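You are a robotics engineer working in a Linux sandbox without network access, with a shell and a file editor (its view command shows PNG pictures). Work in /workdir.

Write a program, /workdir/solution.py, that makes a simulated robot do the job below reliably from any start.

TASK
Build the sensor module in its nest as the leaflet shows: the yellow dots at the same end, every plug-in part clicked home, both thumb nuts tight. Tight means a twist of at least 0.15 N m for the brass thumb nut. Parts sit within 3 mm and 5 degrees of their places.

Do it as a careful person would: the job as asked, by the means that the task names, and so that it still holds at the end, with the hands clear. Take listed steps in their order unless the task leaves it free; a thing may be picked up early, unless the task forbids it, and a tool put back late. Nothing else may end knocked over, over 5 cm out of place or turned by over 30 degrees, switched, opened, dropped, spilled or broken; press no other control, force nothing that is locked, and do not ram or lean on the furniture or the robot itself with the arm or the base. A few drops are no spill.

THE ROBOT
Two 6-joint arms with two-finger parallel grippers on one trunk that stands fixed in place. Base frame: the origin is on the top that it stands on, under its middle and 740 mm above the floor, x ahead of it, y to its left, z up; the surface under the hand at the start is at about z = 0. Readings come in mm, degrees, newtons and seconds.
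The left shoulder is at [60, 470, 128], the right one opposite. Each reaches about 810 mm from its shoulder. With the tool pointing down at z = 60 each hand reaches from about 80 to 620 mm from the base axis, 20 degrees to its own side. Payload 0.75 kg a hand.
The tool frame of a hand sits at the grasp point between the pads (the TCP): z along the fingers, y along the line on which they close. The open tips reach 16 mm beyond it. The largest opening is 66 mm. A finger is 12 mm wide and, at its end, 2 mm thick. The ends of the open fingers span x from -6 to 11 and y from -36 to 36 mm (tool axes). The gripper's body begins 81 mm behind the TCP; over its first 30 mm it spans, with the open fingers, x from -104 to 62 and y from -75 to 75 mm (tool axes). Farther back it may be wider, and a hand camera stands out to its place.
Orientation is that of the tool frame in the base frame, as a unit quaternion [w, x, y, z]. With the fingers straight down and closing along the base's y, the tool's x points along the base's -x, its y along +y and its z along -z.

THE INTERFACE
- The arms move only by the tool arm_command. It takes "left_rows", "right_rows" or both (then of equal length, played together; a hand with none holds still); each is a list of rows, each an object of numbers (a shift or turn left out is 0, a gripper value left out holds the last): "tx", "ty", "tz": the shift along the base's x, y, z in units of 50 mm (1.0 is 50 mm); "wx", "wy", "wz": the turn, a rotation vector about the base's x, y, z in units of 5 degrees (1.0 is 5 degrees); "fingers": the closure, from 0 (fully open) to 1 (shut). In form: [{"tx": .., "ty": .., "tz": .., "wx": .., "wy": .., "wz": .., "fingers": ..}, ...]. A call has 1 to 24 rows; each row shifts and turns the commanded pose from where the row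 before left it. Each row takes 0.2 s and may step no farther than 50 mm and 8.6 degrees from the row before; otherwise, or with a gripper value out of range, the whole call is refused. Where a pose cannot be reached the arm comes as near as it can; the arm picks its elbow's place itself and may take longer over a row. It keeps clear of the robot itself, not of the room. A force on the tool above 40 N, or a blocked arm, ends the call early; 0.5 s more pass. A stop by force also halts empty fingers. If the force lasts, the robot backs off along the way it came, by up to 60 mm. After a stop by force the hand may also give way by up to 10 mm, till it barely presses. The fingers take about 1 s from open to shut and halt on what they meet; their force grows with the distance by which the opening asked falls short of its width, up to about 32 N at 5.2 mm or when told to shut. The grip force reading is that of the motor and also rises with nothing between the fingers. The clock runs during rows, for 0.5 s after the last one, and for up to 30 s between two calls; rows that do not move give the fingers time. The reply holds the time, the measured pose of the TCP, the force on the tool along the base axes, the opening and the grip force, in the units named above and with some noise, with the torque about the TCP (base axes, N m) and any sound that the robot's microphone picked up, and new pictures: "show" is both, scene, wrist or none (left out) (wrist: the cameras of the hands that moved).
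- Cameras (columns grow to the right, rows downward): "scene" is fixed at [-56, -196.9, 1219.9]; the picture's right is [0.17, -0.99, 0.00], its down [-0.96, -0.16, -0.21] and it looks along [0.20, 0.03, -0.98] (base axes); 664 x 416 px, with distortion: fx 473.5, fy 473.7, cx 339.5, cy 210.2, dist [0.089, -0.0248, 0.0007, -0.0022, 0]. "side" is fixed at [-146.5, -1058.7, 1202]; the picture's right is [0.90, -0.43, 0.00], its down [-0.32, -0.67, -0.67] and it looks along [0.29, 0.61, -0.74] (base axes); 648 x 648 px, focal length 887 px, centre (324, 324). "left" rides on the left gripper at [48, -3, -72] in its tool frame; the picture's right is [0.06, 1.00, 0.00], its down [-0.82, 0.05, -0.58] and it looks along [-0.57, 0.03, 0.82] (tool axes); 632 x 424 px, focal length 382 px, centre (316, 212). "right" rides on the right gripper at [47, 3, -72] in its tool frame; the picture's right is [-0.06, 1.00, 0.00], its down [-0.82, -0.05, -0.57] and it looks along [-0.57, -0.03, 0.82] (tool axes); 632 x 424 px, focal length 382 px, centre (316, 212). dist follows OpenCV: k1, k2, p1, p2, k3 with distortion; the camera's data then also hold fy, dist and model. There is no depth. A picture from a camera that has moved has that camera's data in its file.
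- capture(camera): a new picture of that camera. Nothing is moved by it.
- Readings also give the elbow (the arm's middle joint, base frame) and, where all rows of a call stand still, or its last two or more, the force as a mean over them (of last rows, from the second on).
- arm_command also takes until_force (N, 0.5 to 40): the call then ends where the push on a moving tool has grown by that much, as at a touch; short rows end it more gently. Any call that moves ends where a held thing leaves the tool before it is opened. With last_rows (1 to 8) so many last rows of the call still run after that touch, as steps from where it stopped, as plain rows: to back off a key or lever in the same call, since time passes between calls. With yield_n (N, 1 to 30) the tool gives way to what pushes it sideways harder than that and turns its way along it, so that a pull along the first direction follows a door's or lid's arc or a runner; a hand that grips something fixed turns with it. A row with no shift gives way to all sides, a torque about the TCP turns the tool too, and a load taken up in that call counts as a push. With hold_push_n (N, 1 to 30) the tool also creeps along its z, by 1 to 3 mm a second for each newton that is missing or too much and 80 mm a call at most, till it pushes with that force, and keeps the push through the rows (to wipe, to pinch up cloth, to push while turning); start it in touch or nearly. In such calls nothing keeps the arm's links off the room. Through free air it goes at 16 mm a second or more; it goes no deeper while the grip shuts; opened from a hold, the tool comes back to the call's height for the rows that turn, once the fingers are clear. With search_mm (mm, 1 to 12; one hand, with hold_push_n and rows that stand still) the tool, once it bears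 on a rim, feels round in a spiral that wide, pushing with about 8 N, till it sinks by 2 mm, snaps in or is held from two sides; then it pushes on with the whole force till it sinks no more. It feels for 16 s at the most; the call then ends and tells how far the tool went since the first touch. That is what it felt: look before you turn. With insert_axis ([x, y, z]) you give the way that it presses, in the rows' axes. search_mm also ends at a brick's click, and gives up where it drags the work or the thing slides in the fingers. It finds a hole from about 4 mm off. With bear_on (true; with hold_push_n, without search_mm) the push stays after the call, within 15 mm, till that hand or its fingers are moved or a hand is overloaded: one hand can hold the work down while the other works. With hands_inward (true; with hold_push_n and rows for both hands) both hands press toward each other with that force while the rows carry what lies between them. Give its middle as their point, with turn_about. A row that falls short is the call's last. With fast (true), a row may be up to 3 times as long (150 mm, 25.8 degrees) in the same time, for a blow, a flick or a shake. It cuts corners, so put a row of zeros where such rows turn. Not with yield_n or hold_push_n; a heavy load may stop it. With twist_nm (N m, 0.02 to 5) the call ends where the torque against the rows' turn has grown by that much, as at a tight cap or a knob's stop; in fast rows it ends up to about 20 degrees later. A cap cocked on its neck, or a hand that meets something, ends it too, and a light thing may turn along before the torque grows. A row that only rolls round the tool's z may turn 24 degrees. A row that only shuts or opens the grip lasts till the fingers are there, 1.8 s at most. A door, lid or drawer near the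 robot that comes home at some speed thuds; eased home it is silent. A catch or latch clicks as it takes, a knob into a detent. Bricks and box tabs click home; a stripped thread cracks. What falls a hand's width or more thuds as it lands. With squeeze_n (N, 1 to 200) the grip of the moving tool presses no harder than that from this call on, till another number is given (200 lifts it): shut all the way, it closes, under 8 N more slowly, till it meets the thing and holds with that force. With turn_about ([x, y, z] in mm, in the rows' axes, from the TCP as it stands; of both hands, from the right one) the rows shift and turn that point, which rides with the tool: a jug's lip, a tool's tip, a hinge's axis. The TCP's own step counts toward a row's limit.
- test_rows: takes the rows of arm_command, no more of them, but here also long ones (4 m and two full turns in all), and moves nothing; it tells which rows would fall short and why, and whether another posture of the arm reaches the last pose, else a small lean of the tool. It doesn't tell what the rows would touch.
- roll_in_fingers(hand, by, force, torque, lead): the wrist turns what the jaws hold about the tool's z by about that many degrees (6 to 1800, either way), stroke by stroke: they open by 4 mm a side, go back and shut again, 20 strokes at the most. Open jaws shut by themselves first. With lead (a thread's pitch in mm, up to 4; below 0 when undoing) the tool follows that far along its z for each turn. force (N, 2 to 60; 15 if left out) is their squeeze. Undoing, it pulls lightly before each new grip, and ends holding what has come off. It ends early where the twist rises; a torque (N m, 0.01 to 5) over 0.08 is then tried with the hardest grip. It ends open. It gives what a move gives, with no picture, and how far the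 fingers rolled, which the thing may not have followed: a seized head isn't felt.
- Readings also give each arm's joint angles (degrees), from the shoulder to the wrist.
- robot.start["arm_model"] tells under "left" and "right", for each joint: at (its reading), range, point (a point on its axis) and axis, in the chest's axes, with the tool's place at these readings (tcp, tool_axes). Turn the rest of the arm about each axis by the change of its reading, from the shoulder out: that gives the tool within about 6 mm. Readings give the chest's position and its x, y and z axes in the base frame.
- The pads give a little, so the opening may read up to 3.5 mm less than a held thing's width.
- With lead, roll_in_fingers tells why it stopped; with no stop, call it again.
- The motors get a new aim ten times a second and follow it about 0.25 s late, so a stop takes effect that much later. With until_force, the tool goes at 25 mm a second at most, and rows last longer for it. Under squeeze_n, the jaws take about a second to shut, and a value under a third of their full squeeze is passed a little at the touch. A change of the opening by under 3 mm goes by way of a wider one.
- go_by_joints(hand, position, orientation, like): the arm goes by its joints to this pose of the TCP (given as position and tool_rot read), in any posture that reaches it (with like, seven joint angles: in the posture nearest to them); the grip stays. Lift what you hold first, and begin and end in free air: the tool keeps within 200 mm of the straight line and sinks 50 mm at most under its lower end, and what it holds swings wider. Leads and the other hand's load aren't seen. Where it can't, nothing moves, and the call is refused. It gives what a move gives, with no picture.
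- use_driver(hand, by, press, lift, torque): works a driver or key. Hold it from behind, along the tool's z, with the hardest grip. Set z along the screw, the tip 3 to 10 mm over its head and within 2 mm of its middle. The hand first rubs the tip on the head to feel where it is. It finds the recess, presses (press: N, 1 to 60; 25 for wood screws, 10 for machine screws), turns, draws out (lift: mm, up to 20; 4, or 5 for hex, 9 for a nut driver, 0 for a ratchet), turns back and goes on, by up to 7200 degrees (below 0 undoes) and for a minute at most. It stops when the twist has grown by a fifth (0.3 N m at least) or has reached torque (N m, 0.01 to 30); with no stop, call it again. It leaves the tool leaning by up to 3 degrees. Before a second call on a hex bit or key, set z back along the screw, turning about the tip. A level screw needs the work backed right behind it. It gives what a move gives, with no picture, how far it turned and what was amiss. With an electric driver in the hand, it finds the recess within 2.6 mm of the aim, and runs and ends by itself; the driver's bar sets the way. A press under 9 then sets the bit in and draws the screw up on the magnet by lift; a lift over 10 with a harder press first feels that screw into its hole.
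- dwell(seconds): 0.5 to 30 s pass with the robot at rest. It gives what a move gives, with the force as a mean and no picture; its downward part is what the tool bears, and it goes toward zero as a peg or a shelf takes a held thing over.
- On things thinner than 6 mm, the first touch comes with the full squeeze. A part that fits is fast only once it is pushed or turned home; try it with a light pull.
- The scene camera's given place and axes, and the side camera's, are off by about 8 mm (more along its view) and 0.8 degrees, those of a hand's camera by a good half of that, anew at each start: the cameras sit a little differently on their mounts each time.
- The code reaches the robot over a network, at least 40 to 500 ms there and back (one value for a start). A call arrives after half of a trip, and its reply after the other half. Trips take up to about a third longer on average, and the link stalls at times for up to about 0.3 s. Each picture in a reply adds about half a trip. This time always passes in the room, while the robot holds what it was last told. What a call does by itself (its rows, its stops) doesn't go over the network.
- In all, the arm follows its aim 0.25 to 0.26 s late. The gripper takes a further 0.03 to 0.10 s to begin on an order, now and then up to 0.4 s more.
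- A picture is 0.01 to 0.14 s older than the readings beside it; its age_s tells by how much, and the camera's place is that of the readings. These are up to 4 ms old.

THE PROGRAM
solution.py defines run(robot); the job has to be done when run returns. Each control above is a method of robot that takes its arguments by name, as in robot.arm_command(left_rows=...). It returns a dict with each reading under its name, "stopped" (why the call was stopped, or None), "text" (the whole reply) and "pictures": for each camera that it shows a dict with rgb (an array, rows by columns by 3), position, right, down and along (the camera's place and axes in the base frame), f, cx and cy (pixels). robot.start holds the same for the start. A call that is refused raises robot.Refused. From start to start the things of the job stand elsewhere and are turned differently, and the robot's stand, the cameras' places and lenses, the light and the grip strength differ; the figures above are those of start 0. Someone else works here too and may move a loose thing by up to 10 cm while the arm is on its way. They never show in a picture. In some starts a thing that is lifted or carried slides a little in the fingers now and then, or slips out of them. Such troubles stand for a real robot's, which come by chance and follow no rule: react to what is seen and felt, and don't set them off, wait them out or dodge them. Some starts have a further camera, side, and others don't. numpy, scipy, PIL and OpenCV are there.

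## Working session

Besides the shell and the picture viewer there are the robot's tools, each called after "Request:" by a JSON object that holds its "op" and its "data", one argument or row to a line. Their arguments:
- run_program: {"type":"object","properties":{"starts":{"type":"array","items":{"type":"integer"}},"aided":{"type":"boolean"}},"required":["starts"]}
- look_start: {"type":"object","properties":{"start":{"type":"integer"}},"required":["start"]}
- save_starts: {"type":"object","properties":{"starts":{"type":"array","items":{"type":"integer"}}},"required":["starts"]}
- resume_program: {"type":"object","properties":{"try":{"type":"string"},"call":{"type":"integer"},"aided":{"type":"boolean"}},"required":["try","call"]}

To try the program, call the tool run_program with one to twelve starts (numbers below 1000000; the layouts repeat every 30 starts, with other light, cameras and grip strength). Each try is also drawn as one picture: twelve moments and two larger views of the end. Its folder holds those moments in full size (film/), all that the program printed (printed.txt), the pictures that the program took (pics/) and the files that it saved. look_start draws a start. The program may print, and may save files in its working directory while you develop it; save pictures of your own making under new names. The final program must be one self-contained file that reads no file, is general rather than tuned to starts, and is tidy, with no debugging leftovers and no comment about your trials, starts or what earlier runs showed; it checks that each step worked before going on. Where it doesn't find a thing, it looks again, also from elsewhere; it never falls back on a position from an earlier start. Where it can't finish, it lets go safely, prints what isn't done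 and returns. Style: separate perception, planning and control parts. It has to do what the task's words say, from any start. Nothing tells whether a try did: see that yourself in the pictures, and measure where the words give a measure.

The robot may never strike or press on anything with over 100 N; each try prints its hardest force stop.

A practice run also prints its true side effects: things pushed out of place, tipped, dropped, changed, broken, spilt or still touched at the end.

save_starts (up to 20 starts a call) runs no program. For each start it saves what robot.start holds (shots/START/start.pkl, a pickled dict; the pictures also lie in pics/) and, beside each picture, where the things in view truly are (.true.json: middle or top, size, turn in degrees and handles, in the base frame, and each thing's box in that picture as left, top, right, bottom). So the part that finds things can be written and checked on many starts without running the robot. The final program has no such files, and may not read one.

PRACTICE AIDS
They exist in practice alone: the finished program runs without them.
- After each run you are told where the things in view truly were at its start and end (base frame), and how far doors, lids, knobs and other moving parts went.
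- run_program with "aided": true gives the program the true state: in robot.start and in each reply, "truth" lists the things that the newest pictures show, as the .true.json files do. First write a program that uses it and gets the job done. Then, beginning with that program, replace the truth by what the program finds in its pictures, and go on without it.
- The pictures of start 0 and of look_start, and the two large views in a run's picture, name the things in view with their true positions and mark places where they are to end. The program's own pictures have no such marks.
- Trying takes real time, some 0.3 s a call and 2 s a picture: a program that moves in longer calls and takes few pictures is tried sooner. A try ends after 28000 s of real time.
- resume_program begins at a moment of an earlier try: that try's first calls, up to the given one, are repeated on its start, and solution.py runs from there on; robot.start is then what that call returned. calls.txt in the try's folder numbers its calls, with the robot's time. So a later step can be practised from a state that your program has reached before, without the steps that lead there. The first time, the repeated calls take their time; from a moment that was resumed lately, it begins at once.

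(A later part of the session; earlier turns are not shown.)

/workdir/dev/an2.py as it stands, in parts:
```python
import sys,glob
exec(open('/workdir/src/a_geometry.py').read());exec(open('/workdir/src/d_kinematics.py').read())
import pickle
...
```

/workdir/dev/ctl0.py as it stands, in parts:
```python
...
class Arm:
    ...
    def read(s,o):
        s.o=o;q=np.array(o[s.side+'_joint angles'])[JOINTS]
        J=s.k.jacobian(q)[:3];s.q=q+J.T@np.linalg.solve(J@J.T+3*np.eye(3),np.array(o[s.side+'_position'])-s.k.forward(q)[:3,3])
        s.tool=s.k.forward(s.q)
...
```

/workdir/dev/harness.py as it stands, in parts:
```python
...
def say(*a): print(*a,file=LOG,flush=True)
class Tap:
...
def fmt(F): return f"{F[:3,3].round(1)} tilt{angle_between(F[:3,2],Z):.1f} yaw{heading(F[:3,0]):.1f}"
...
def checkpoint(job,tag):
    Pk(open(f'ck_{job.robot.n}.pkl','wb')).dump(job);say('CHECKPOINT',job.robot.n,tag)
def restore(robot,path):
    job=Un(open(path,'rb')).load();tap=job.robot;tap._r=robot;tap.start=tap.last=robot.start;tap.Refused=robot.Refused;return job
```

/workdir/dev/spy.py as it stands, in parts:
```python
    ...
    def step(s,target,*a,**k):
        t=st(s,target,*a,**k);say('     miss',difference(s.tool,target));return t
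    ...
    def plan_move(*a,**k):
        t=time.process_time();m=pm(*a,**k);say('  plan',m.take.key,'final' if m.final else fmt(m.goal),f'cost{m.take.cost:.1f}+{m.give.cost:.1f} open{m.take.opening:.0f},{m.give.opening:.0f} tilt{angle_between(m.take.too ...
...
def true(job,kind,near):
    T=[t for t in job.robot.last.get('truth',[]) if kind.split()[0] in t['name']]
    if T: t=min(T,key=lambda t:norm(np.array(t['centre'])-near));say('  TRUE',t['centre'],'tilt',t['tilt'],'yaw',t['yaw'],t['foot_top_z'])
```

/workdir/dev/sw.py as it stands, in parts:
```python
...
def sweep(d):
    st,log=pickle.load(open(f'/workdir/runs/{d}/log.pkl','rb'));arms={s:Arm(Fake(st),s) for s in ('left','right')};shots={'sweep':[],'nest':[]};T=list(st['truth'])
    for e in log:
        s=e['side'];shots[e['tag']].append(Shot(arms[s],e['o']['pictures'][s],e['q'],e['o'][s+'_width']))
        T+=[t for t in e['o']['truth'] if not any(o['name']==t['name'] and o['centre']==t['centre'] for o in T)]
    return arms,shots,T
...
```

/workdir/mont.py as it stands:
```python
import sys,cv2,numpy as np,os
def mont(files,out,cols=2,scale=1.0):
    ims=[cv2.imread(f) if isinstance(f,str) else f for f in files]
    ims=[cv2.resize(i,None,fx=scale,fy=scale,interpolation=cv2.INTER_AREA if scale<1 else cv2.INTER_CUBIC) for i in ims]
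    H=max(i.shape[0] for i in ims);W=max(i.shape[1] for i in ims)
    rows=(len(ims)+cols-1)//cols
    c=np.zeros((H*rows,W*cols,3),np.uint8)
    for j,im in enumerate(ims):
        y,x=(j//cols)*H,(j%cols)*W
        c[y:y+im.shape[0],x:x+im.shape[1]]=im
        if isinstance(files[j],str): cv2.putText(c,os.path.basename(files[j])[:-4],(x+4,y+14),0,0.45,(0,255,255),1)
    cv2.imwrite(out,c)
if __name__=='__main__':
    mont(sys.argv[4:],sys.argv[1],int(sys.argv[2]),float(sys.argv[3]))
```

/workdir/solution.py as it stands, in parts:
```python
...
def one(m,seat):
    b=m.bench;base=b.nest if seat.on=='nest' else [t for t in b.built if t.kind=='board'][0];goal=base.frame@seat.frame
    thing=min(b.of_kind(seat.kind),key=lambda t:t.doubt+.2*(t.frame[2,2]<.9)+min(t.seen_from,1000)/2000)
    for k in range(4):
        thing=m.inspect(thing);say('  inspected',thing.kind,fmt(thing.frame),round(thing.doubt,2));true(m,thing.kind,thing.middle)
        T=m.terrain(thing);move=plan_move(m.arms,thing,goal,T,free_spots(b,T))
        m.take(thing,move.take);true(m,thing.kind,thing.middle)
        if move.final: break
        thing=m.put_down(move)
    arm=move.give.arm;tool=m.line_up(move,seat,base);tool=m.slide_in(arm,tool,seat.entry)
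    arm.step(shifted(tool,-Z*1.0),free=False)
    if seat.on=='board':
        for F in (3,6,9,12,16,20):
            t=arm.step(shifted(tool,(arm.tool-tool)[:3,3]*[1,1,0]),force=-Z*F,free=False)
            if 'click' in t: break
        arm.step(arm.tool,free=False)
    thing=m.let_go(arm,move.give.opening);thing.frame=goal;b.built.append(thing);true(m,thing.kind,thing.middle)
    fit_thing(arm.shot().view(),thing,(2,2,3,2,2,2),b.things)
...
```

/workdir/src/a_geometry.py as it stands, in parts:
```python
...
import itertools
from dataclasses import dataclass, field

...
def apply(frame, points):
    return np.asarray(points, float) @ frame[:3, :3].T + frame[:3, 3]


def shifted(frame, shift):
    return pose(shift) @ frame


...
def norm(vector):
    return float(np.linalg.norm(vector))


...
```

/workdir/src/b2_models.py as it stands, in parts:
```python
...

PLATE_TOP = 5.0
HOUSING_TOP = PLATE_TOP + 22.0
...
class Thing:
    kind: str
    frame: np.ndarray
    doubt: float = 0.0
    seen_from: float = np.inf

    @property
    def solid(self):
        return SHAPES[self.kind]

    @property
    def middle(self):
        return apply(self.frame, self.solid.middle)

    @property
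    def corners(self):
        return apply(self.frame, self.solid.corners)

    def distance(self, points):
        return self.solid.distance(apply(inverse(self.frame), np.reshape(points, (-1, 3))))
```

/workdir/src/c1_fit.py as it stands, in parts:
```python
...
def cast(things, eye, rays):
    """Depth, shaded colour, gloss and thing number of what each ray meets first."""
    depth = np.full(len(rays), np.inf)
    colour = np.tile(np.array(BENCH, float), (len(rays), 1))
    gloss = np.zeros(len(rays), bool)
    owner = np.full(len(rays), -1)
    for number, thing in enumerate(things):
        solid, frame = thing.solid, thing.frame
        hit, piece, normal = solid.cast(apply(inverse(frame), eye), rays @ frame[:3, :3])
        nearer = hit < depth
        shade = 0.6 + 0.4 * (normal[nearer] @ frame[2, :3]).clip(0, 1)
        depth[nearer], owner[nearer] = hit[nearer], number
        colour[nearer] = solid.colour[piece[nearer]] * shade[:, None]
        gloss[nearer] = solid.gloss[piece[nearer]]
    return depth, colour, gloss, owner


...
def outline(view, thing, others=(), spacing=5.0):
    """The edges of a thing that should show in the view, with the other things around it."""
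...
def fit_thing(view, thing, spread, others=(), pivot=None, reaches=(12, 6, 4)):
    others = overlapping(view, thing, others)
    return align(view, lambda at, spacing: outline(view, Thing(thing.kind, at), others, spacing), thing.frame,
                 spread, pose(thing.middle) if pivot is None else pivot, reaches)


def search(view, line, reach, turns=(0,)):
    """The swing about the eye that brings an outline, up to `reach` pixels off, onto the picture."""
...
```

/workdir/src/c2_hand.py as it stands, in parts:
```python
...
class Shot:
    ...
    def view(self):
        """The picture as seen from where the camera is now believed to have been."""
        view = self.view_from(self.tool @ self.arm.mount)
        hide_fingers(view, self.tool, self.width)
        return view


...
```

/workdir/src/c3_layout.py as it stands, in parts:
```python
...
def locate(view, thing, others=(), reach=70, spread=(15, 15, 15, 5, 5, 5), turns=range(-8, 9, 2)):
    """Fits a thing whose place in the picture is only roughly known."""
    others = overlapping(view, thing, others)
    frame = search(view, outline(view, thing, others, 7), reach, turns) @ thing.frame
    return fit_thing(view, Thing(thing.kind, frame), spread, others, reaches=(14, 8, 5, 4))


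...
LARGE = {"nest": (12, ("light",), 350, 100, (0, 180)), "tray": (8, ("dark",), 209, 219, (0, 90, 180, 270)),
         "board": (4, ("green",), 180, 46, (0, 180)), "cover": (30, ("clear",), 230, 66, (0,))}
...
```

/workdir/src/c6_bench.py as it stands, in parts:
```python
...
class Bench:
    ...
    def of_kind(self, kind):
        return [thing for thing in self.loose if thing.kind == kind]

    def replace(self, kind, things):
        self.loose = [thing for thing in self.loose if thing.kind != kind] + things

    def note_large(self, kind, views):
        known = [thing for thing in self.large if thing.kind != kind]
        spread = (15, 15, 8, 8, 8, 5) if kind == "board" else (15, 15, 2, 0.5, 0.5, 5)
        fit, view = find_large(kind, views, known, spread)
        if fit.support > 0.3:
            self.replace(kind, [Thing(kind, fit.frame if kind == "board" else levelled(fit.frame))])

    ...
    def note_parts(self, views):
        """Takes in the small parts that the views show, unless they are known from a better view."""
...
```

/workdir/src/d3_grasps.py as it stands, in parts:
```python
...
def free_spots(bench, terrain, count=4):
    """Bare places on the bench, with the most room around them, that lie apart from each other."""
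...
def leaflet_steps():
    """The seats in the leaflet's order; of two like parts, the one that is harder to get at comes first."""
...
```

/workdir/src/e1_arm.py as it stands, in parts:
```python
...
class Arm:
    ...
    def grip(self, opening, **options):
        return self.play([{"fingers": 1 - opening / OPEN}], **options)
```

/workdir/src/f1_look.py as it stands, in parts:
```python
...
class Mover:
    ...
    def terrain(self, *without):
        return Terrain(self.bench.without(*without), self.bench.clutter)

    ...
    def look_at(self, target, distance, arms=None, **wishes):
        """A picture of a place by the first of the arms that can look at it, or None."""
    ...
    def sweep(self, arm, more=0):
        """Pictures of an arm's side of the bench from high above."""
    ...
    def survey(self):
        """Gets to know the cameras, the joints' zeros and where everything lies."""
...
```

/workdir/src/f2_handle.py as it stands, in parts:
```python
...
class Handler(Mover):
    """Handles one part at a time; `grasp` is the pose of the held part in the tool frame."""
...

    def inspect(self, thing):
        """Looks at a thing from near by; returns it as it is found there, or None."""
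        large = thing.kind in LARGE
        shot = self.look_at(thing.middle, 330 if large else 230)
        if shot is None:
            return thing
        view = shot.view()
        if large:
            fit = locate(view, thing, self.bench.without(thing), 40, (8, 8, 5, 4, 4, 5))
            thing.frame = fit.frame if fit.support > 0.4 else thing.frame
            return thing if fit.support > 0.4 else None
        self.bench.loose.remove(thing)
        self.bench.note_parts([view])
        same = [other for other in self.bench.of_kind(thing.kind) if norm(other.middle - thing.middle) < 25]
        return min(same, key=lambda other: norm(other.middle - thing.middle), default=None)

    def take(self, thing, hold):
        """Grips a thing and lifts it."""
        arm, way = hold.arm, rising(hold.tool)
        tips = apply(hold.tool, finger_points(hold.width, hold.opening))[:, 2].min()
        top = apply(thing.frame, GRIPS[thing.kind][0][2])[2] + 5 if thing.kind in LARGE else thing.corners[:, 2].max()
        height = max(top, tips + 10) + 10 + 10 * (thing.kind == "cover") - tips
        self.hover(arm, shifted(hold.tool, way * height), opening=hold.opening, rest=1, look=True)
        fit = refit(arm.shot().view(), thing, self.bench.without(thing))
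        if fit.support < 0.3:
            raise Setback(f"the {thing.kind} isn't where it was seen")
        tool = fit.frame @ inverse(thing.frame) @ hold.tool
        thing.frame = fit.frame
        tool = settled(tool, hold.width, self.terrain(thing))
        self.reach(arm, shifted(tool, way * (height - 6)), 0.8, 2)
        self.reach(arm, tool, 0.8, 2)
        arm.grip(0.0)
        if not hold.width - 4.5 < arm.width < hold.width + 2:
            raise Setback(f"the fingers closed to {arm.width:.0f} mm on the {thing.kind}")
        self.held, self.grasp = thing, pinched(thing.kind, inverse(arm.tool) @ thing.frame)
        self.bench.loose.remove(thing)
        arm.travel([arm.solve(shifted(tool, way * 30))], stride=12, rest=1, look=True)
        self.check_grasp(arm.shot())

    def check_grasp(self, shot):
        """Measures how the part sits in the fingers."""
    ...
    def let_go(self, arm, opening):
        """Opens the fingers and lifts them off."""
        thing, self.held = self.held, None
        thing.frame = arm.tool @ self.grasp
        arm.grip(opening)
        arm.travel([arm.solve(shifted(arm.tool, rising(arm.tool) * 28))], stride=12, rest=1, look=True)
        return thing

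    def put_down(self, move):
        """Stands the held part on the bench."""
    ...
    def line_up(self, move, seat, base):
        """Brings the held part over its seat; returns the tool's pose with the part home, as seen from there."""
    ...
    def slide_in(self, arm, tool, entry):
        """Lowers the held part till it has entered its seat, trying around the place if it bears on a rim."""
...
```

View /tmp/a.png

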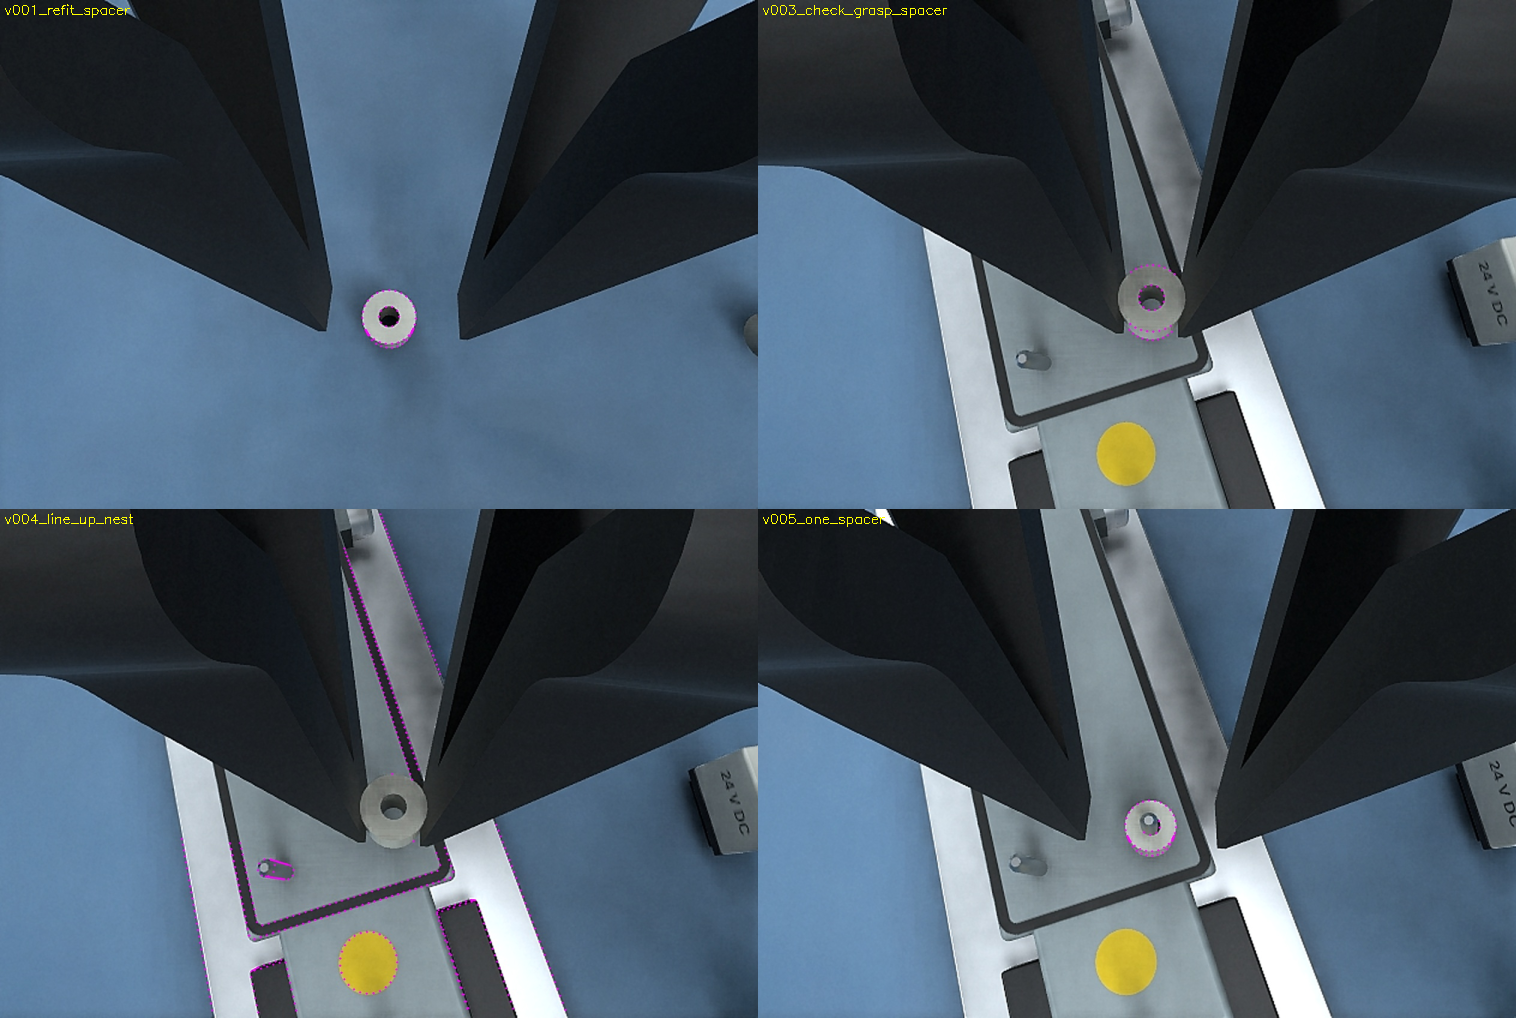

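```bash
cd /workdir && python3 - <<'E'
s=open('src/b2_models.py').read()
s=s.replace("PLATE_TOP = 5.0","PLATE_TOP = 6.0")
s=s.replace("    seen_from: float = np.inf\n","    seen_from: float = np.inf\n    light: float = 1.0\n")
s=s.replace('''    def distance(self, points):
        return self.solid.distance(apply(inverse''','''    def at(self, frame):
        return replace(self, frame=frame)

    def distance(self, points):
        return self.solid.distance(apply(inverse''')
open('src/b2_models.py','w').write(s)
s=open('src/a_geometry.py').read()
s=s.replace("import dataclass, field","import dataclass, field, replace");open('src/a_geometry.py','w').write(s)
s=open('src/c1_fit.py').read()
s=s.replace("shade = 0.6 + 0.4 * (normal[nearer] @ frame[2, :3]).clip(0, 1)","shade = thing.light * (0.6 + 0.4 * (normal[nearer] @ frame[2, :3]).clip(0, 1))")
s=s.replace("outline(view, Thing(thing.kind, at), others, spacing)","outline(view, thing.at(at), others, spacing)")
open('src/c1_fit.py','w').write(s)
s=open('src/f2_handle.py').read()
s=s.replace('''        self.bench.loose.remove(thing)
        arm.travel''','''        self.bench.loose.remove(thing)
        thing.light = 1.0 if thing.kind in LARGE else 0.65
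        arm.travel''')
s=s.replace("        thing.frame = arm.tool @ self.grasp\n        arm.grip(opening)","        thing.frame, thing.light = arm.tool @ self.grasp, 1.0\n        arm.grip(opening)")
a=s.index("    def inspect");b=s.index("    def take(")
s=s[:a]+s[b:]
open('src/f2_handle.py','w').write(s)
s=open('src/f1_look.py').read()
s+='''
    def inspect(self, thing):
        """Looks at a loose thing from near by; returns it as it is found there, or None."""
        shot = self.look_at(thing.middle, 330 if thing.kind in LARGE else 230)
        self.bench.loose.remove(thing)
        if shot is None:
            return None
        if thing.kind in LARGE:
            fit = locate(shot.view(), thing, self.bench.things, 40, (8, 8, 5, 4, 4, 5))
            self.bench.loose += [thing.at(fit.frame)] if fit.support > 0.4 else []
        self.bench.note_parts([shot.view()])
        same = [other for other in self.bench.of_kind(thing.kind) if norm(other.middle - thing.middle) < 25]
        return min(same, key=lambda other: norm(other.middle - thing.middle), default=None)

    def look_around(self, kind, place):
        """Looks for a thing that has left a place; tells whether one more of its kind is known now."""
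        known, views = len(self.bench.of_kind(kind)), []
        for spin in (0, 90, -90):
            shot = self.look_at(place * [1, 1, 0], 390, spin=spin)
            if shot is not None:
                views.append(shot.view())
                if kind in LARGE:
                    self.bench.note_large(kind, views)
                self.bench.note_parts(views[-1:])
            if len(self.bench.of_kind(kind)) > known:
                return True
        return False

    def look_everywhere(self, more):
        """Forgets the loose things and finds them anew."""
        arms = sorted(self.arms, key=lambda arm: arm is not self.active)
        views = [shot.view() for arm in arms for shot in self.sweep(arm, more)]
        self.bench.loose = self.bench.of_kind("tray")
        for kind in ("tray", "board", "cover"):
            if not any(thing.kind == kind for thing in self.bench.built):
                self.bench.note_large(kind, views)
        self.bench.note_parts(views)

    def find(self, kind):
        """A loose thing of a kind, freshly seen from near by."""
        for more in (8, -8, None):
            for _ in range(6):
                if not self.bench.of_kind(kind):
                    break
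                thing = min(self.bench.of_kind(kind), key=lambda thing: thing.doubt + min(thing.seen_from, 1000) / 2000)
                found = self.inspect(thing)
                if found is not None:
                    return found
                self.look_around(kind, thing.middle)
            if more is not None:
                self.look_everywhere(more)
        raise LookupError(f"no {kind} is to be seen")
'''
open('src/f1_look.py','w').write(s)
E
cat > dev/exp_a.py <<'E'
import os
def finish(m,move,seat,base):
    b=m.bench;goal=base.frame@seat.frame
    arm=move.give.arm;tool=m.line_up(move,seat,base);tool=m.slide_in(arm,tool,seat.entry)
    arm.step(shifted(tool,-Z*1.0),free=False)
    if seat.on=='board':
        for F in (3,6,9,12,16,20):
            t=arm.step(shifted(tool,(arm.tool-tool)[:3,3]*[1,1,0]),force=-Z*F,free=False)
            if 'click' in t: break
        arm.step(arm.tool,free=False)
    thing=m.let_go(arm,move.give.opening);thing.frame=goal;b.built.append(thing);true(m,thing.kind,thing.middle)
    fit_thing(arm.shot().view(),thing,(2,2,3,2,2,2),b.things)
def one(m,seat):
    b=m.bench;base=b.nest if seat.on=='nest' else [t for t in b.built if t.kind=='board'][0];goal=base.frame@seat.frame;thing=None
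    for k in range(6):
        thing=thing or m.find(seat.kind);say('  inspected',thing.kind,fmt(thing.frame),round(thing.doubt,2));true(m,thing.kind,thing.middle)
        T=m.terrain(thing);move=plan_move(m.arms,thing,goal,T,free_spots(b,T))
        try: m.take(thing,move.take)
        except Setback as e:
            say('SETBACK',e);thing=None
            if m.held or 'seen' not in str(e): raise
            continue
        true(m,thing.kind,thing.middle)
        if move.final: break
        thing=m.put_down(move)
    finish(m,move,seat,base)
def run(robot):
    if robot.start['clock']>0:
        r=open('/workdir/dev/resume.txt').read().split();k=[x for x in r if x.split('/')[0].split('_')[1]==os.getcwd().split('_')[-1]];m=restore(robot,'/workdir/runs/'+k[-1])
    else: m=Handler(Tap(robot));m.survey();m.done=0;checkpoint(m,'survey')
    try:
        for seat in leaflet_steps()[m.done:13]:
            say('=====',seat.kind);one(m,seat);m.done+=1;checkpoint(m,seat.kind)
    except Exception as e: say(traceback.format_exc());print(repr(e))
    print('done',m.done)
E
./mk.sh dev/harness.py dev/spy.py dev/exp_a.py
```

```text
(no output)
```

Request:
{"op": "run_program", "data": {
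  "starts": [7,4,2,27],
  "aided": true
}}

```text
start 7: the program ran to its end; ended at 244 s after 122 calls; force stops 0; side effects: slim board is still touched; picture: runs/015_start7/film.png
truly, at the start (base frame, mm): circuit board middle [107.0, -205.0, 5.0], turned 100.0 degrees; clear cover middle [348.0, -303.0, 28.0], turned -91.0 degrees; spacer middle [158.0, 641.0, 7.0], turned -118.0 degrees; spacer middle [95.0, 346.0, 7.0], turned -66.0 degrees; spacer middle [231.0, 583.0, 7.0], turned -100.0 degrees; spacer middle [294.0, 564.0, 7.0], turned -123.0 degrees; terminal plug middle [366.0, 439.0, 20.0], turned -88.0 degrees; blade fuse middle [405.0, 242.0, 5.0], turned -43.0 degrees; blade fuse middle [390.0, 42.0, 5.0], turned 5.0 degrees; relay middle [150.0, 202.0, 16.0], turned -10.0 degrees; red sensor card middle [240.0, 355.0, 25.0], turned -90.0 degrees; blue sensor card middle [300.0, 505.0, 25.0], turned -90.0 degrees; yellow sensor card middle [240.0, 455.0, 25.0], turned -90.0 degrees; terminal plug middle [165.0, 278.0, 12.0], turned 29.0 degrees; brass thumb nut middle [396.0, 475.0, 16.0], turned -90.0 degrees; brass thumb nut middle [440.0, 420.0, 12.0], turned -84.0 degrees
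truly, at the end (base frame, mm): circuit board middle [267.0, 98.0, 62.0], turned -90.0 degrees; clear cover middle [348.0, -303.0, 28.0], turned -91.0 degrees; spacer middle [285.0, 183.0, 35.0], turned 83.0 degrees; spacer middle [255.0, 183.0, 35.0], turned -161.0 degrees; spacer middle [284.0, 17.0, 35.0], turned 145.0 degrees; spacer middle [255.0, 17.0, 35.0], turned 54.0 degrees; terminal plug middle [366.0, 439.0, 20.0], turned -88.0 degrees; blade fuse middle [405.0, 242.0, 5.0], turned -43.0 degrees; blade fuse middle [390.0, 42.0, 5.0], turned 5.0 degrees; relay middle [150.0, 202.0, 16.0], turned -10.0 degrees; red sensor card middle [240.0, 355.0, 25.0], turned -90.0 degrees; blue sensor card middle [300.0, 505.0, 25.0], turned -90.0 degrees; yellow sensor card middle [240.0, 455.0, 25.0], turned -90.0 degrees; terminal plug middle [165.0, 278.0, 12.0], turned 29.0 degrees; brass thumb nut middle [396.0, 475.0, 16.0], turned -90.0 degrees; brass thumb nut middle [440.0, 420.0, 12.0], turned -84.0 degrees
Setback("the right arm can't reach [268. 109.  71.]")
done 4

start 4: the program ran to its end; ended at 496 s after 313 calls; force stops 0; side effects: slim fuse0 is still touched; picture: runs/015_start4/film.png
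truly, at the start (base frame, mm): circuit board middle [44.0, -223.0, 7.0], turned 26.0 degrees; clear cover middle [473.0, -395.0, 28.0], turned 0.0 degrees; spacer middle [334.0, -41.0, 7.0], turned -155.0 degrees; spacer middle [292.0, 520.0, 7.0], turned 117.0 degrees; spacer middle [182.0, -21.0, 7.0], turned -134.0 degrees; spacer middle [110.0, 50.0, 7.0], turned 40.0 degrees; terminal plug middle [131.0, 330.0, 12.0], turned 131.0 degrees; blade fuse middle [355.0, 390.0, 13.0], turned 108.0 degrees; blade fuse middle [394.0, 132.0, 5.0], turned 42.0 degrees; relay middle [515.0, 471.0, 16.0], turned 93.0 degrees; red sensor card middle [240.0, 255.0, 25.0], turned -90.0 degrees; blue sensor card middle [300.0, 405.0, 25.0], turned -90.0 degrees; yellow sensor card middle [240.0, 355.0, 25.0], turned -90.0 degrees; terminal plug middle [161.0, 237.0, 12.0], turned -7.0 degrees; brass thumb nut middle [409.0, 363.0, 16.0], turned 61.0 degrees; brass thumb nut middle [331.0, 326.0, 16.0], turned -68.0 degrees
truly, at the end (base frame, mm): circuit board middle [268.0, 0.0, 46.0], turned -90.0 degrees; clear cover middle [473.0, -395.0, 28.0], turned 0.0 degrees; spacer middle [254.0, 84.0, 35.0], turned -66.0 degrees; spacer middle [284.0, -82.0, 35.0], turned -168.0 degrees; spacer middle [284.0, 83.0, 35.0], turned -68.0 degrees; spacer middle [254.0, -83.0, 35.0], turned 11.0 degrees; terminal plug middle [131.0, 330.0, 12.0], turned 131.0 degrees; blade fuse middle [267.0, 29.0, 63.0], turned -90.0 degrees; relay middle [268.0, 10.0, 61.0], turned 90.0 degrees; red sensor card middle [268.0, -9.0, 61.0], turned 89.0 degrees; blue sensor card middle [268.0, -28.0, 61.0], turned -90.0 degrees; yellow sensor card middle [268.0, -47.0, 61.0], turned -90.0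 degrees; terminal plug middle [161.0, 237.0, 12.0], turned -7.0 degrees; brass thumb nut middle [406.0, 364.0, 16.0], turned 60.0 degrees; brass thumb nut middle [327.0, 328.0, 16.0], turned -68.0 degrees; module base middle [262.0, 1.0, 28.0], turned -90.0 degrees
Setback("the fuse doesn't go in")
done 9

start 2: the program ran to its end; ended at 123 s after 54 calls; force stops 0; side effects: none; picture: runs/015_start2/film.png
truly, at the start (base frame, mm): circuit board middle [47.0, -293.0, 5.0], turned 24.0 degrees; clear cover middle [374.0, -397.0, 28.0], turned -93.0 degrees; spacer middle [71.0, 68.0, 7.0], turned 140.0 degrees; spacer middle [239.0, 208.0, 16.0], turned 0.0 degrees; spacer middle [231.0, 113.0, 6.0], turned 3.0 degrees; spacer middle [166.0, 231.0, 7.0], turned 40.0 degrees; terminal plug middle [367.0, 289.0, 20.0], turned 148.0 degrees; blade fuse middle [331.0, 408.0, 5.0], turned -10.0 degrees; blade fuse middle [365.0, -1.0, 5.0], turned 73.0 degrees; relay middle [181.0, 383.0, 16.0], turned 19.0 degrees; red sensor card middle [240.0, 155.0, 25.0], turned -90.0 degrees; blue sensor card middle [300.0, 305.0, 25.0], turned -90.0 degrees; yellow sensor card middle [240.0, 255.0, 25.0], turned -90.0 degrees; terminal plug middle [355.0, 224.0, 20.0], turned -169.0 degrees; brass thumb nut middle [482.0, 275.0, 8.0], turned 168.0 degrees; brass thumb nut middle [394.0, 234.0, 16.0], turned 113.0 degrees
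truly, at the end (base frame, mm): circuit board middle [47.0, -293.0, 5.0], turned 24.0 degrees; clear cover middle [374.0, -397.0, 28.0], turned -93.0 degrees; spacer middle [71.0, 68.0, 7.0], turned 140.0 degrees; spacer middle [278.0, 27.0, 68.0], turned -38.0 degrees; spacer middle [231.0, 113.0, 6.0], turned 3.0 degrees; spacer middle [255.0, -18.0, 35.0], turned 158.0 degrees; terminal plug middle [445.0, 233.0, 7.0], turned -132.0 degrees; blade fuse middle [331.0, 408.0, 5.0], turned -10.0 degrees; blade fuse middle [345.0, -19.0, 5.0], turned -113.0 degrees; relay middle [181.0, 383.0, 16.0], turned 19.0 degrees; red sensor card middle [345.0, -81.0, 50.0], turned 13.0 degrees; blue sensor card middle [406.0, 73.0, 32.0], turned 2.0 degrees; yellow sensor card middle [374.0, 50.0, 43.0], turned -83.0 degrees; terminal plug middle [405.0, -107.0, 7.0], turned -49.0 degrees; brass thumb nut middle [482.0, 275.0, 8.0], turned 168.0 degrees; brass thumb nut middle [460.0, 194.0, 8.0], turned 112.0 degrees
Setback('the left arm stopped: stopped in row 20 (left hand): the held thing left the tool; the commanded pose is now the measured one')
done 1

start 27: the program ran to its end; ended at 267 s after 134 calls; force stops 0; side effects: slim red is still touched; picture: runs/015_start27/film.png
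truly, at the start (base frame, mm): circuit board middle [109.0, -228.0, 5.0], turned -124.0 degrees; clear cover middle [392.0, -195.0, 28.0], turned -72.0 degrees; spacer middle [134.0, 269.0, 7.0], turned -134.0 degrees; spacer middle [226.0, 290.0, 7.0], turned -151.0 degrees; spacer middle [346.0, 11.0, 7.0], turned 124.0 degrees; spacer middle [182.0, -42.0, 7.0], turned -124.0 degrees; terminal plug middle [372.0, 407.0, 20.0], turned -51.0 degrees; blade fuse middle [102.0, 14.0, 5.0], turned 14.0 degrees; blade fuse middle [407.0, 63.0, 5.0], turned 158.0 degrees; relay middle [154.0, 346.0, 16.0], turned 129.0 degrees; red sensor card middle [285.0, 224.0, 25.0], turned -90.0 degrees; blue sensor card middle [345.0, 374.0, 25.0], turned -90.0 degrees; yellow sensor card middle [285.0, 324.0, 25.0], turned -90.0 degrees; terminal plug middle [345.0, 274.0, 21.0], turned -90.0 degrees; brass thumb nut middle [419.0, 372.0, 16.0], turned 162.0 degrees; brass thumb nut middle [452.0, 222.0, 16.0], turned 48.0 degrees
truly, at the end (base frame, mm): circuit board middle [271.0, -51.0, 47.0], turned -90.0 degrees; clear cover middle [392.0, -195.0, 28.0], turned -72.0 degrees; spacer middle [255.0, -133.0, 35.0], turned 33.0 degrees; spacer middle [285.0, -133.0, 35.0], turned -56.0 degrees; spacer middle [255.0, 33.0, 35.0], turned 44.0 degrees; spacer middle [285.0, 33.0, 35.0], turned -94.0 degrees; terminal plug middle [372.0, 408.0, 20.0], turned -51.0 degrees; blade fuse middle [102.0, 14.0, 5.0], turned 14.0 degrees; blade fuse middle [407.0, 63.0, 5.0], turned 158.0 degrees; relay middle [154.0, 346.0, 16.0], turned 129.0 degrees; red sensor card middle [267.0, -58.0, 85.0], turned 90.0 degrees; blue sensor card middle [345.0, 375.0, 25.0], turned -91.0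 degrees; yellow sensor card middle [285.0, 326.0, 25.0], turned -90.0 degrees; terminal plug middle [344.0, 275.0, 21.0], turned -91.0 degrees; brass thumb nut middle [419.0, 373.0, 16.0], turned 161.0 degrees; brass thumb nut middle [451.0, 222.0, 16.0], turned 48.0 degrees
Setback("the left arm can't reach [270. -64.  85.]")
done 5
```

```bash
cd /workdir && sed -n '/CHECKPOINT 4[0-9]/,$p' runs/015_start2/log.txt | cut -c1-200 | grep -v "^  File\|^    [a-z~^]" | head -24; cd runs/015_start2; ls film; python3 ../../mont.py /tmp/a.png 2 0.6 $(ls v*.jpg | tail -2) $(ls film/* | tail -2)
```

```text
CHECKPOINT 45 spacer
===== spacer
#46 t106.2 arm_co l r10  [245.9 244.8 157.1] w 65.6 F [  8. -12.   1.]  
  inspected spacer [237.5 206.1   8. ] tilt0.1 yaw0.0 0.11
  TRUE [239.0, 208.0, 16.0] tilt 1 yaw 0.0 [9.0, 23.0]
  plan ('left', 0, np.int64(0)) final cost0.4+2.5 open26,26 tilt0,0 cpu0.1
#47 t111.5 arm_co l r20  [244.2 210.2  53.3] w 25.6 F [ 2. -4.  7.]  
  refit spacer sup0.78 n63 [-0.27 -0.34  0.3 ] [237.2 205.8   8.3] tilt0.1 yaw0.0 v006_refit_spacer.jpg
#48 t112.6 arm_co l r2  [243.9 209.   46.9] w 25.6 F [ 2. -2.  7.]  
     miss [ 1.65 -0.4   0.78 -0.21 -0.22 -0.24]
#49 t113.6 arm_co l r2  [242.1 209.1  45.7] w 25.6 F [ 2. -2.  4.]  
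     miss [-0.14 -0.32 -0.4  -0.13  0.13 -0.17]
#50 t114.6 arm_co l r2  [242.2 209.8  33.8] w 25.6 F [ 3. -2.  7.]  
     miss [ 0.06  0.49  1.72 -0.09 -0.11 -0.07]
#51 t115.7 arm_co l r2  [241.6 209.3  31.9] w 25.6 F [-4.  8.  2.]  
     miss [-0.56 -0.   -0.19  0.1  -0.   -0.14]
#52 t116.8 arm_co l r1  [241.3 208.7  31.2] w 10.6 F [-7. 11.  0.]  
#53 t118.5 arm_co l r5  [242.6 212.6  57.3] w 10.6 F [ -2.   1. -15.]  
  fit check_grasp spacer sup0.49 n44 [-0.97  0.03  1.31  0.6  -0.51  0.03] v007_check_grasp_spacer.jpg
  TRUE [239.0, 212.0, 42.0] tilt 7 yaw -1.0 [34.0, 49.0]
#54 t123.1 arm_co l r23  [285.9  -3.3 118.2] w 0.0 F [ 12. -28.   4.] stopped in row 20 (left hand): the held thing left the tool; the commanded pose is now the measured one stopped in row 20 (left ha
Traceback (most recent call last):
00_0s.png
01_11s.png
02_20s.png
03_32s.png
04_45s.png
05_58s.png
06_64s.png
07_80s.png
08_94s.png
09_106s.png
10_113s.png
11_123s.png
```

View /tmp/a.png

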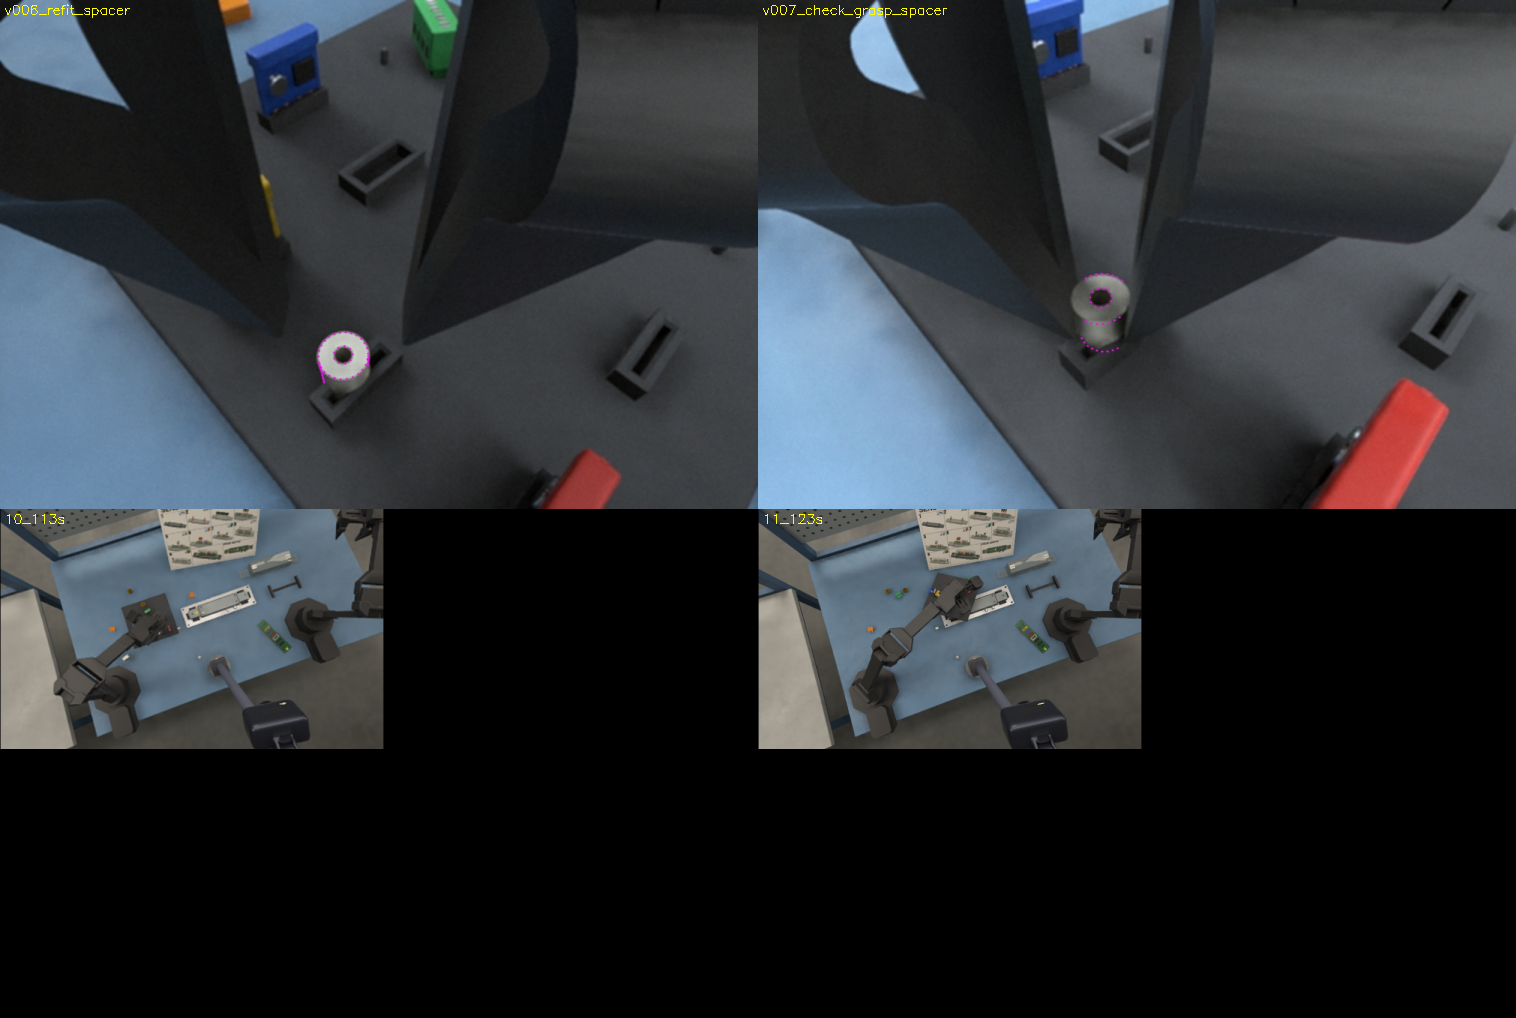

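```bash
cd /workdir
cat > dev/lg.py <<'E'
import sys,re
# lg.py run from_regex nlines [skip-th match]
L=open(f'/workdir/runs/{sys.argv[1]}/log.txt').read().split('\n');idx=[i for i,l in enumerate(L) if re.search(sys.argv[2],l)];i=idx[int(sys.argv[4]) if len(sys.argv)>4 else 0];out=[]
for l in L[i:]:
    l=re.sub(r'\s+',' ',l).replace('np.int64','').replace('arm_co ','').replace('[ ','[').replace(' ]',']').strip()
    if l.startswith('miss') and out: out[-1]+=' m'+' '.join(f'{float(x):.1f}' for x in l[6:-1].split()[:3]);continue
    if l.startswith(('File','~','^')) or not l: continue
    out.append(re.sub(r' v(\d+)_\S+jpg',r' v\1',l)[:230])
print('\n'.join(out[:int(sys.argv[3])]))
E
python3 dev/lg.py 015_start4 '===== board' 62
```

```text
===== board
#98 t196.3 l r24 [281.6 574.6 301.4] w 25.9 F [11. 5. 6.]
#99 t200.2 r r16 [53.5 -310.6 246.2] w 65.9 F [2. 9. 8.]
inspected board [47.1 -225.3 4.3] tilt2.5 yaw26.1 0.0
TRUE [44.0, -223.0, 7.0] tilt 2 yaw 26.0 [0.0, 14.0]
plan ('right', 0, (10)) final cost0.8+0.2 open43,43 tilt7,10 cpu0.0
#100 t203.8 r r13 [42.9 -233.6 44.6] w 42.8 F [1. 2. 7.]
refit board sup0.67 n856 [-0.12 2.5 0.05] [46.9 -222.8 4.4] tilt1.3 yaw26.5 v021
#101 t205.2 r r2 [42.1 -232.5 38.1] w 42.8 F [-1. -12. 1.] m-0.8 -1.1 0.1
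#102 t206.2 r r2 [43.3 -231.8 37.6] w 42.8 F [-0. -13. -1.] m0.5 -0.4 -0.4
#103 t207.2 r r2 [42.5 -230.6 25.] w 42.8 F [0. 3. 7.] m-0.4 0.8 1.6
#104 t208.3 r r2 [42.5 -231.2 23.6] w 42.7 F [-1. 3. 8.] m-0.3 0.2 0.1
#105 t209.3 r r1 [42.4 -231.6 23.5] w 27.7 F [0. 1. 10.]
#106 t210.9 r r5 [43.1 -232.8 51.8] w 27.7 F [1. 1. -11.]
fit check_grasp board sup0.64 n824 [-0.65 -0.06 -0.01 -0.13 -0.31 0.07] v022
TRUE [45.0, -225.0, 35.0] tilt 2 yaw 26.0 [27.0, 43.0]
#107 t216.0 r r21 [268.7 0.1 81.] w 27.7 F [2. 4. 6.]
fit check_grasp board sup0.50 n820 [-0.26 0.04 -0.11 -0.51 0.17 -0.02] v023
fit line_up nest sup0.62 n254 [0.93 1.94 0.12 0.25 -0.27 -0.] v024
#108 t217.6 r r2 [270.2 1.3 70.8] w 27.7 F [1. 4. 6.] m-1.2 1.1 0.4
#109 t218.7 r r2 [271.9 -0. 69.1] w 27.7 F [10. 20. -1.] m0.6 -0.3 -1.3
#110 t219.7 r r2 [271.6 -0.5 69.2] w 27.7 F [6. 11. -6.] m0.3 -0.8 -1.2
#111 t220.7 r r2 [271.9 -0.2 69.6] w 27.7 F [2. 2. -6.] m0.5 -0.5 -0.8
#112 t221.7 r r2 [271.7 0.2 65.2] w 27.7 F [2. 3. 7.] m0.3 -0.0 0.4
#113 t222.8 r r2 [272.1 0.4 62.] w 27.7 F [0. 3. 7.] m0.4 0.2 2.1
#114 t224.2 r r1 [272.3 0.3 62.1] w 42.7 F [1. 2. 0.]
#115 t226.1 r r6 [271.9 -1.7 88.6] w 42.8 F [-1. -0. -9.]
TRUE [269.0, -1.0, 47.0] tilt 0 yaw -90.0 [42.0, 51.0]
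fit finish board sup0.58 n834 [0.18 0.81 1.13 0.26 0.91 -0.04] v025
CHECKPOINT 115 board
===== red card
#116 t231.4 r r21 [273.9 -572.2 302.8] w 42.8 F [12. -5. 8.]
#117 t234.3 l r11 [221.3 287.7 157.9] w 65.9 F [9. -9. 4.]
inspected red card [241.3 254.4 7.9] tilt0.1 yaw90.2 0.19
TRUE [240.0, 255.0, 25.0] tilt 0 yaw -90.0 [9.0, 40.0]
plan ('left', 0, (0)) final cost0.0+0.0 open42,42 tilt0,0 cpu0.0
#118 t239.6 l r21 [240.2 259.2 66.] w 41.9 F [0. -1. 7.]
refit red card sup0.67 n109 [-0.09 0.57 0.2] [241.2 255. 8.1] tilt0.1 yaw90.5 v026
#119 t240.8 l r2 [240.9 259.1 59.2] w 41.9 F [1. -3. 8.] m0.8 -0.3 0.3
#120 t241.8 l r2 [240.1 259.5 57.7] w 41.9 F [10. -10. -0.] m0.0 0.1 -1.3
#121 t242.9 l r2 [239.9 259.5 41.7] w 41.9 F [2. -2. 6.] m-0.2 0.1 0.6
#122 t243.9 l r1 [239.7 259.5 40.9] w 27.4 F [0. -0. 9.]
#123 t245.6 l r5 [240.2 260.6 69.6] w 27.4 F [0. -1. -11.]
fit check_grasp red card sup0.46 n99 [-0.53 0.08 0.02 -0.31 -2.44 -1.29] v027
TRUE [240.0, 256.0, 53.0] tilt 0 yaw -90.0 [38.0, 69.0]
#124 t251.2 l r24 [272.8 -1.6 128.5] w 27.4 F [-10. 23. -6.]
#125 t252.7 l r4 [269.8 -11.8 96.3] w 27.4 F [1. -4. 7.]
fit check_grasp red card sup0.42 n98 [-0.13 0.06 0.44 -0.32 0.47 -0.31] v028
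fit line_up board sup0.61 n467 [-0.77 -0.44 0.52 -0.05 0.17 0.04] v029
#126 t254.0 l r2 [270.3 -12. 86.8] w 27.4 F [1. -5. 7.] m1.1 1.3 0.2
#127 t255.1 l r2 [268.5 -12.4 85.9] w 27.4 F [-10. 24. -5.] m-0.7 0.8 -0.7
#128 t256.1 l r2 [269.3 -13.2 87.] w 27.4 F [-5. 13. -4.] m0.1 0.1 0.4
#129 t257.2 l r2 [269.3 -13.7 85.] w 27.4 F [3. -6. -1.] m0.1 -0.4 -1.6
#130 t258.3 l r2 [269.1 -13.5 82.7] w 27.4 F [2. -5. 8.] m-0.1 -0.2 1.6
#131 t259.3 l r2 [269.1 -13.5 82.2] w 27.4 F [-9. 22. -1.] m-0.1 -0.2 1.1
#132 t260.3 l r2 [269.4 -13.7 81.] w 27.4 F [3. -8. 10.] m0.3 -0.2 3.4
#133 t261.4 l r2 [269.4 -13.8 80.9] w 27.4 F [-6. 15. 4.] m-0.0 -0.1 2.3
#134 t262.4 l r2 [269.4 -13.8 79.9] w 27.4 F [-7. 17. 4.] m-0.0 -0.0 1.3
#135 t263.4 l r2 [269.2 -13.6 76.8] w 27.4 F [-4. 12. 8.] heard: snap m-0.2 0.2 -1.8
#136 t264.4 l r2 [269.1 -13.2 76.8] w 27.4 F [11. -25. 10.] m-0.1 0.4 -1.8
#137 t265.5 l r2 [269.2 -13. 76.9] w 27.4 F [6. -15. 7.] m0.1 0.2 -1.7
#138 t266.5 l r2 [269.3 -11.9 76.7] w 27.4 F [12. -25. 14.] m0.1 1.1 -1.9
```

```bash
cd /workdir && python3 dev/lg.py 015_start4 '===== fuse' 34; grep -B3 -i click runs/015_start4/log.txt | cut -c1-150 | tail -16
```

```text
===== fuse
#220 t386.9 l r12 [376. 361. 142.8] w 65.9 F [14. -5. 2.]
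inspected fuse [353.6 378.9 12.1] tilt89.9 yaw113.9 0.18
TRUE [352.0, 392.0, 13.0] tilt 90 yaw 86.0 [8.0, 17.0]
plan ('left', 0, (42)) final cost4.2+3.8 open40,40 tilt48,42 cpu0.0
#221 t392.9 l r24 [345.1 393.7 120.3] w 40.0 F [14. 1. -2.]
#222 t395.2 l r8 [348.3 400.6 47.7] w 40.0 F [1. -1. 5.]
refit fuse sup0.52 n118 [1.42 0.12 0.04] [355. 379. 12.1] tilt90.0 yaw-178.1 v046
#223 t396.4 l r2 [350.1 400.2 41.4] w 40.0 F [-11. -0. 4.] m-1.1 -0.1 1.5
#224 t397.4 l r2 [351. 400. 40.7] w 40.0 F [-10. -0. 4.] m-0.1 -0.3 0.7
#225 t398.5 l r2 [351.2 400.2 26.4] w 40.0 F [3. 1. 6.] m0.0 -0.1 0.3
#226 t399.5 l r1 [351.3 400. 26.1] w 25.0 F [3. 0. 6.]
#227 t401.1 l r5 [350.2 399.8 54.9] w 24.8 F [-2. -0. -11.]
fit check_grasp fuse sup0.57 n76 [-0.41 0.06 -0.2 0.14 -0.83 -0.26] v047
TRUE [351.0, 391.0, 41.0] tilt 90 yaw -140.0 [37.0, 46.0]
#228 t406.8 l r24 [282.9 60.1 122.] w 24.8 F [-8. 11. -0.]
#229 t408.4 l r5 [268.4 42.5 85.9] w 24.8 F [2. -3. 6.]
fit check_grasp fuse sup0.54 n78 [0.9 -0.05 -1.68 0.08 1.24 0.17] v048
fit line_up board sup0.49 n364 [0.03 1.06 0.77 -0.33 0.12 0.16] v049
#230 t409.6 l r2 [268. 43.5 74.8] w 24.8 F [2. -2. 6.] m-0.6 0.1 1.2
#231 t410.7 l r2 [267.8 43.6 73.6] w 24.8 F [-7. 12. 2.] m-0.9 0.2 -0.0
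#232 t411.7 l r2 [268. 43.1 73.6] w 24.8 F [2. -1. 6.] m-0.7 -0.3 -0.0
#233 t412.7 l r2 [268.7 43.3 73.2] w 24.8 F [1. -1. 0.] m0.0 -0.1 -0.4
#234 t413.8 l r2 [269.5 43.1 71.9] w 24.8 F [2. -3. 8.] m0.9 -0.3 3.8
#235 t414.8 l r2 [269.5 43. 71.4] w 24.8 F [3. -3. 9.] m0.9 -0.4 3.3
#236 t415.8 l r2 [269. 43.7 71.4] w 24.8 F [0. -2. -9.] m0.3 0.3 -2.2
#237 t416.9 l r2 [268.1 43.5 72.2] w 24.8 F [-2. 1. -9.] m-0.5 0.1 -1.4
#238 t417.9 l r2 [269.5 43.3 73.6] w 24.8 F [8. -8. -6.] m0.8 -0.1 0.0
#239 t418.9 l r2 [268.3 43.2 73.6] w 24.8 F [6. -12. -5.] m-0.3 -0.2 -0.0
#240 t419.9 l r2 [269.1 42.5 71.9] w 24.8 F [2. -0. 8.] m0.5 -0.9 3.8
#241 t421.0 l r2 [269.3 42.1 71.3] w 24.8 F [3. -0. 7.] m0.7 -1.3 3.2
#242 t422.0 l r2 [268. 43.6 72.4] w 24.8 F [8. -13. -8.] m-0.2 -0.6 -1.2
#243 t423.1 l r2 [267.4 43.6 73.9] w 24.8 F [5. -13. -6.] m-0.8 -0.6 0.3
#244 t424.2 l r2 [269.1 45.2 74.3] w 25.0 F [0. -4. -2.] m0.9 1.0 0.7
```

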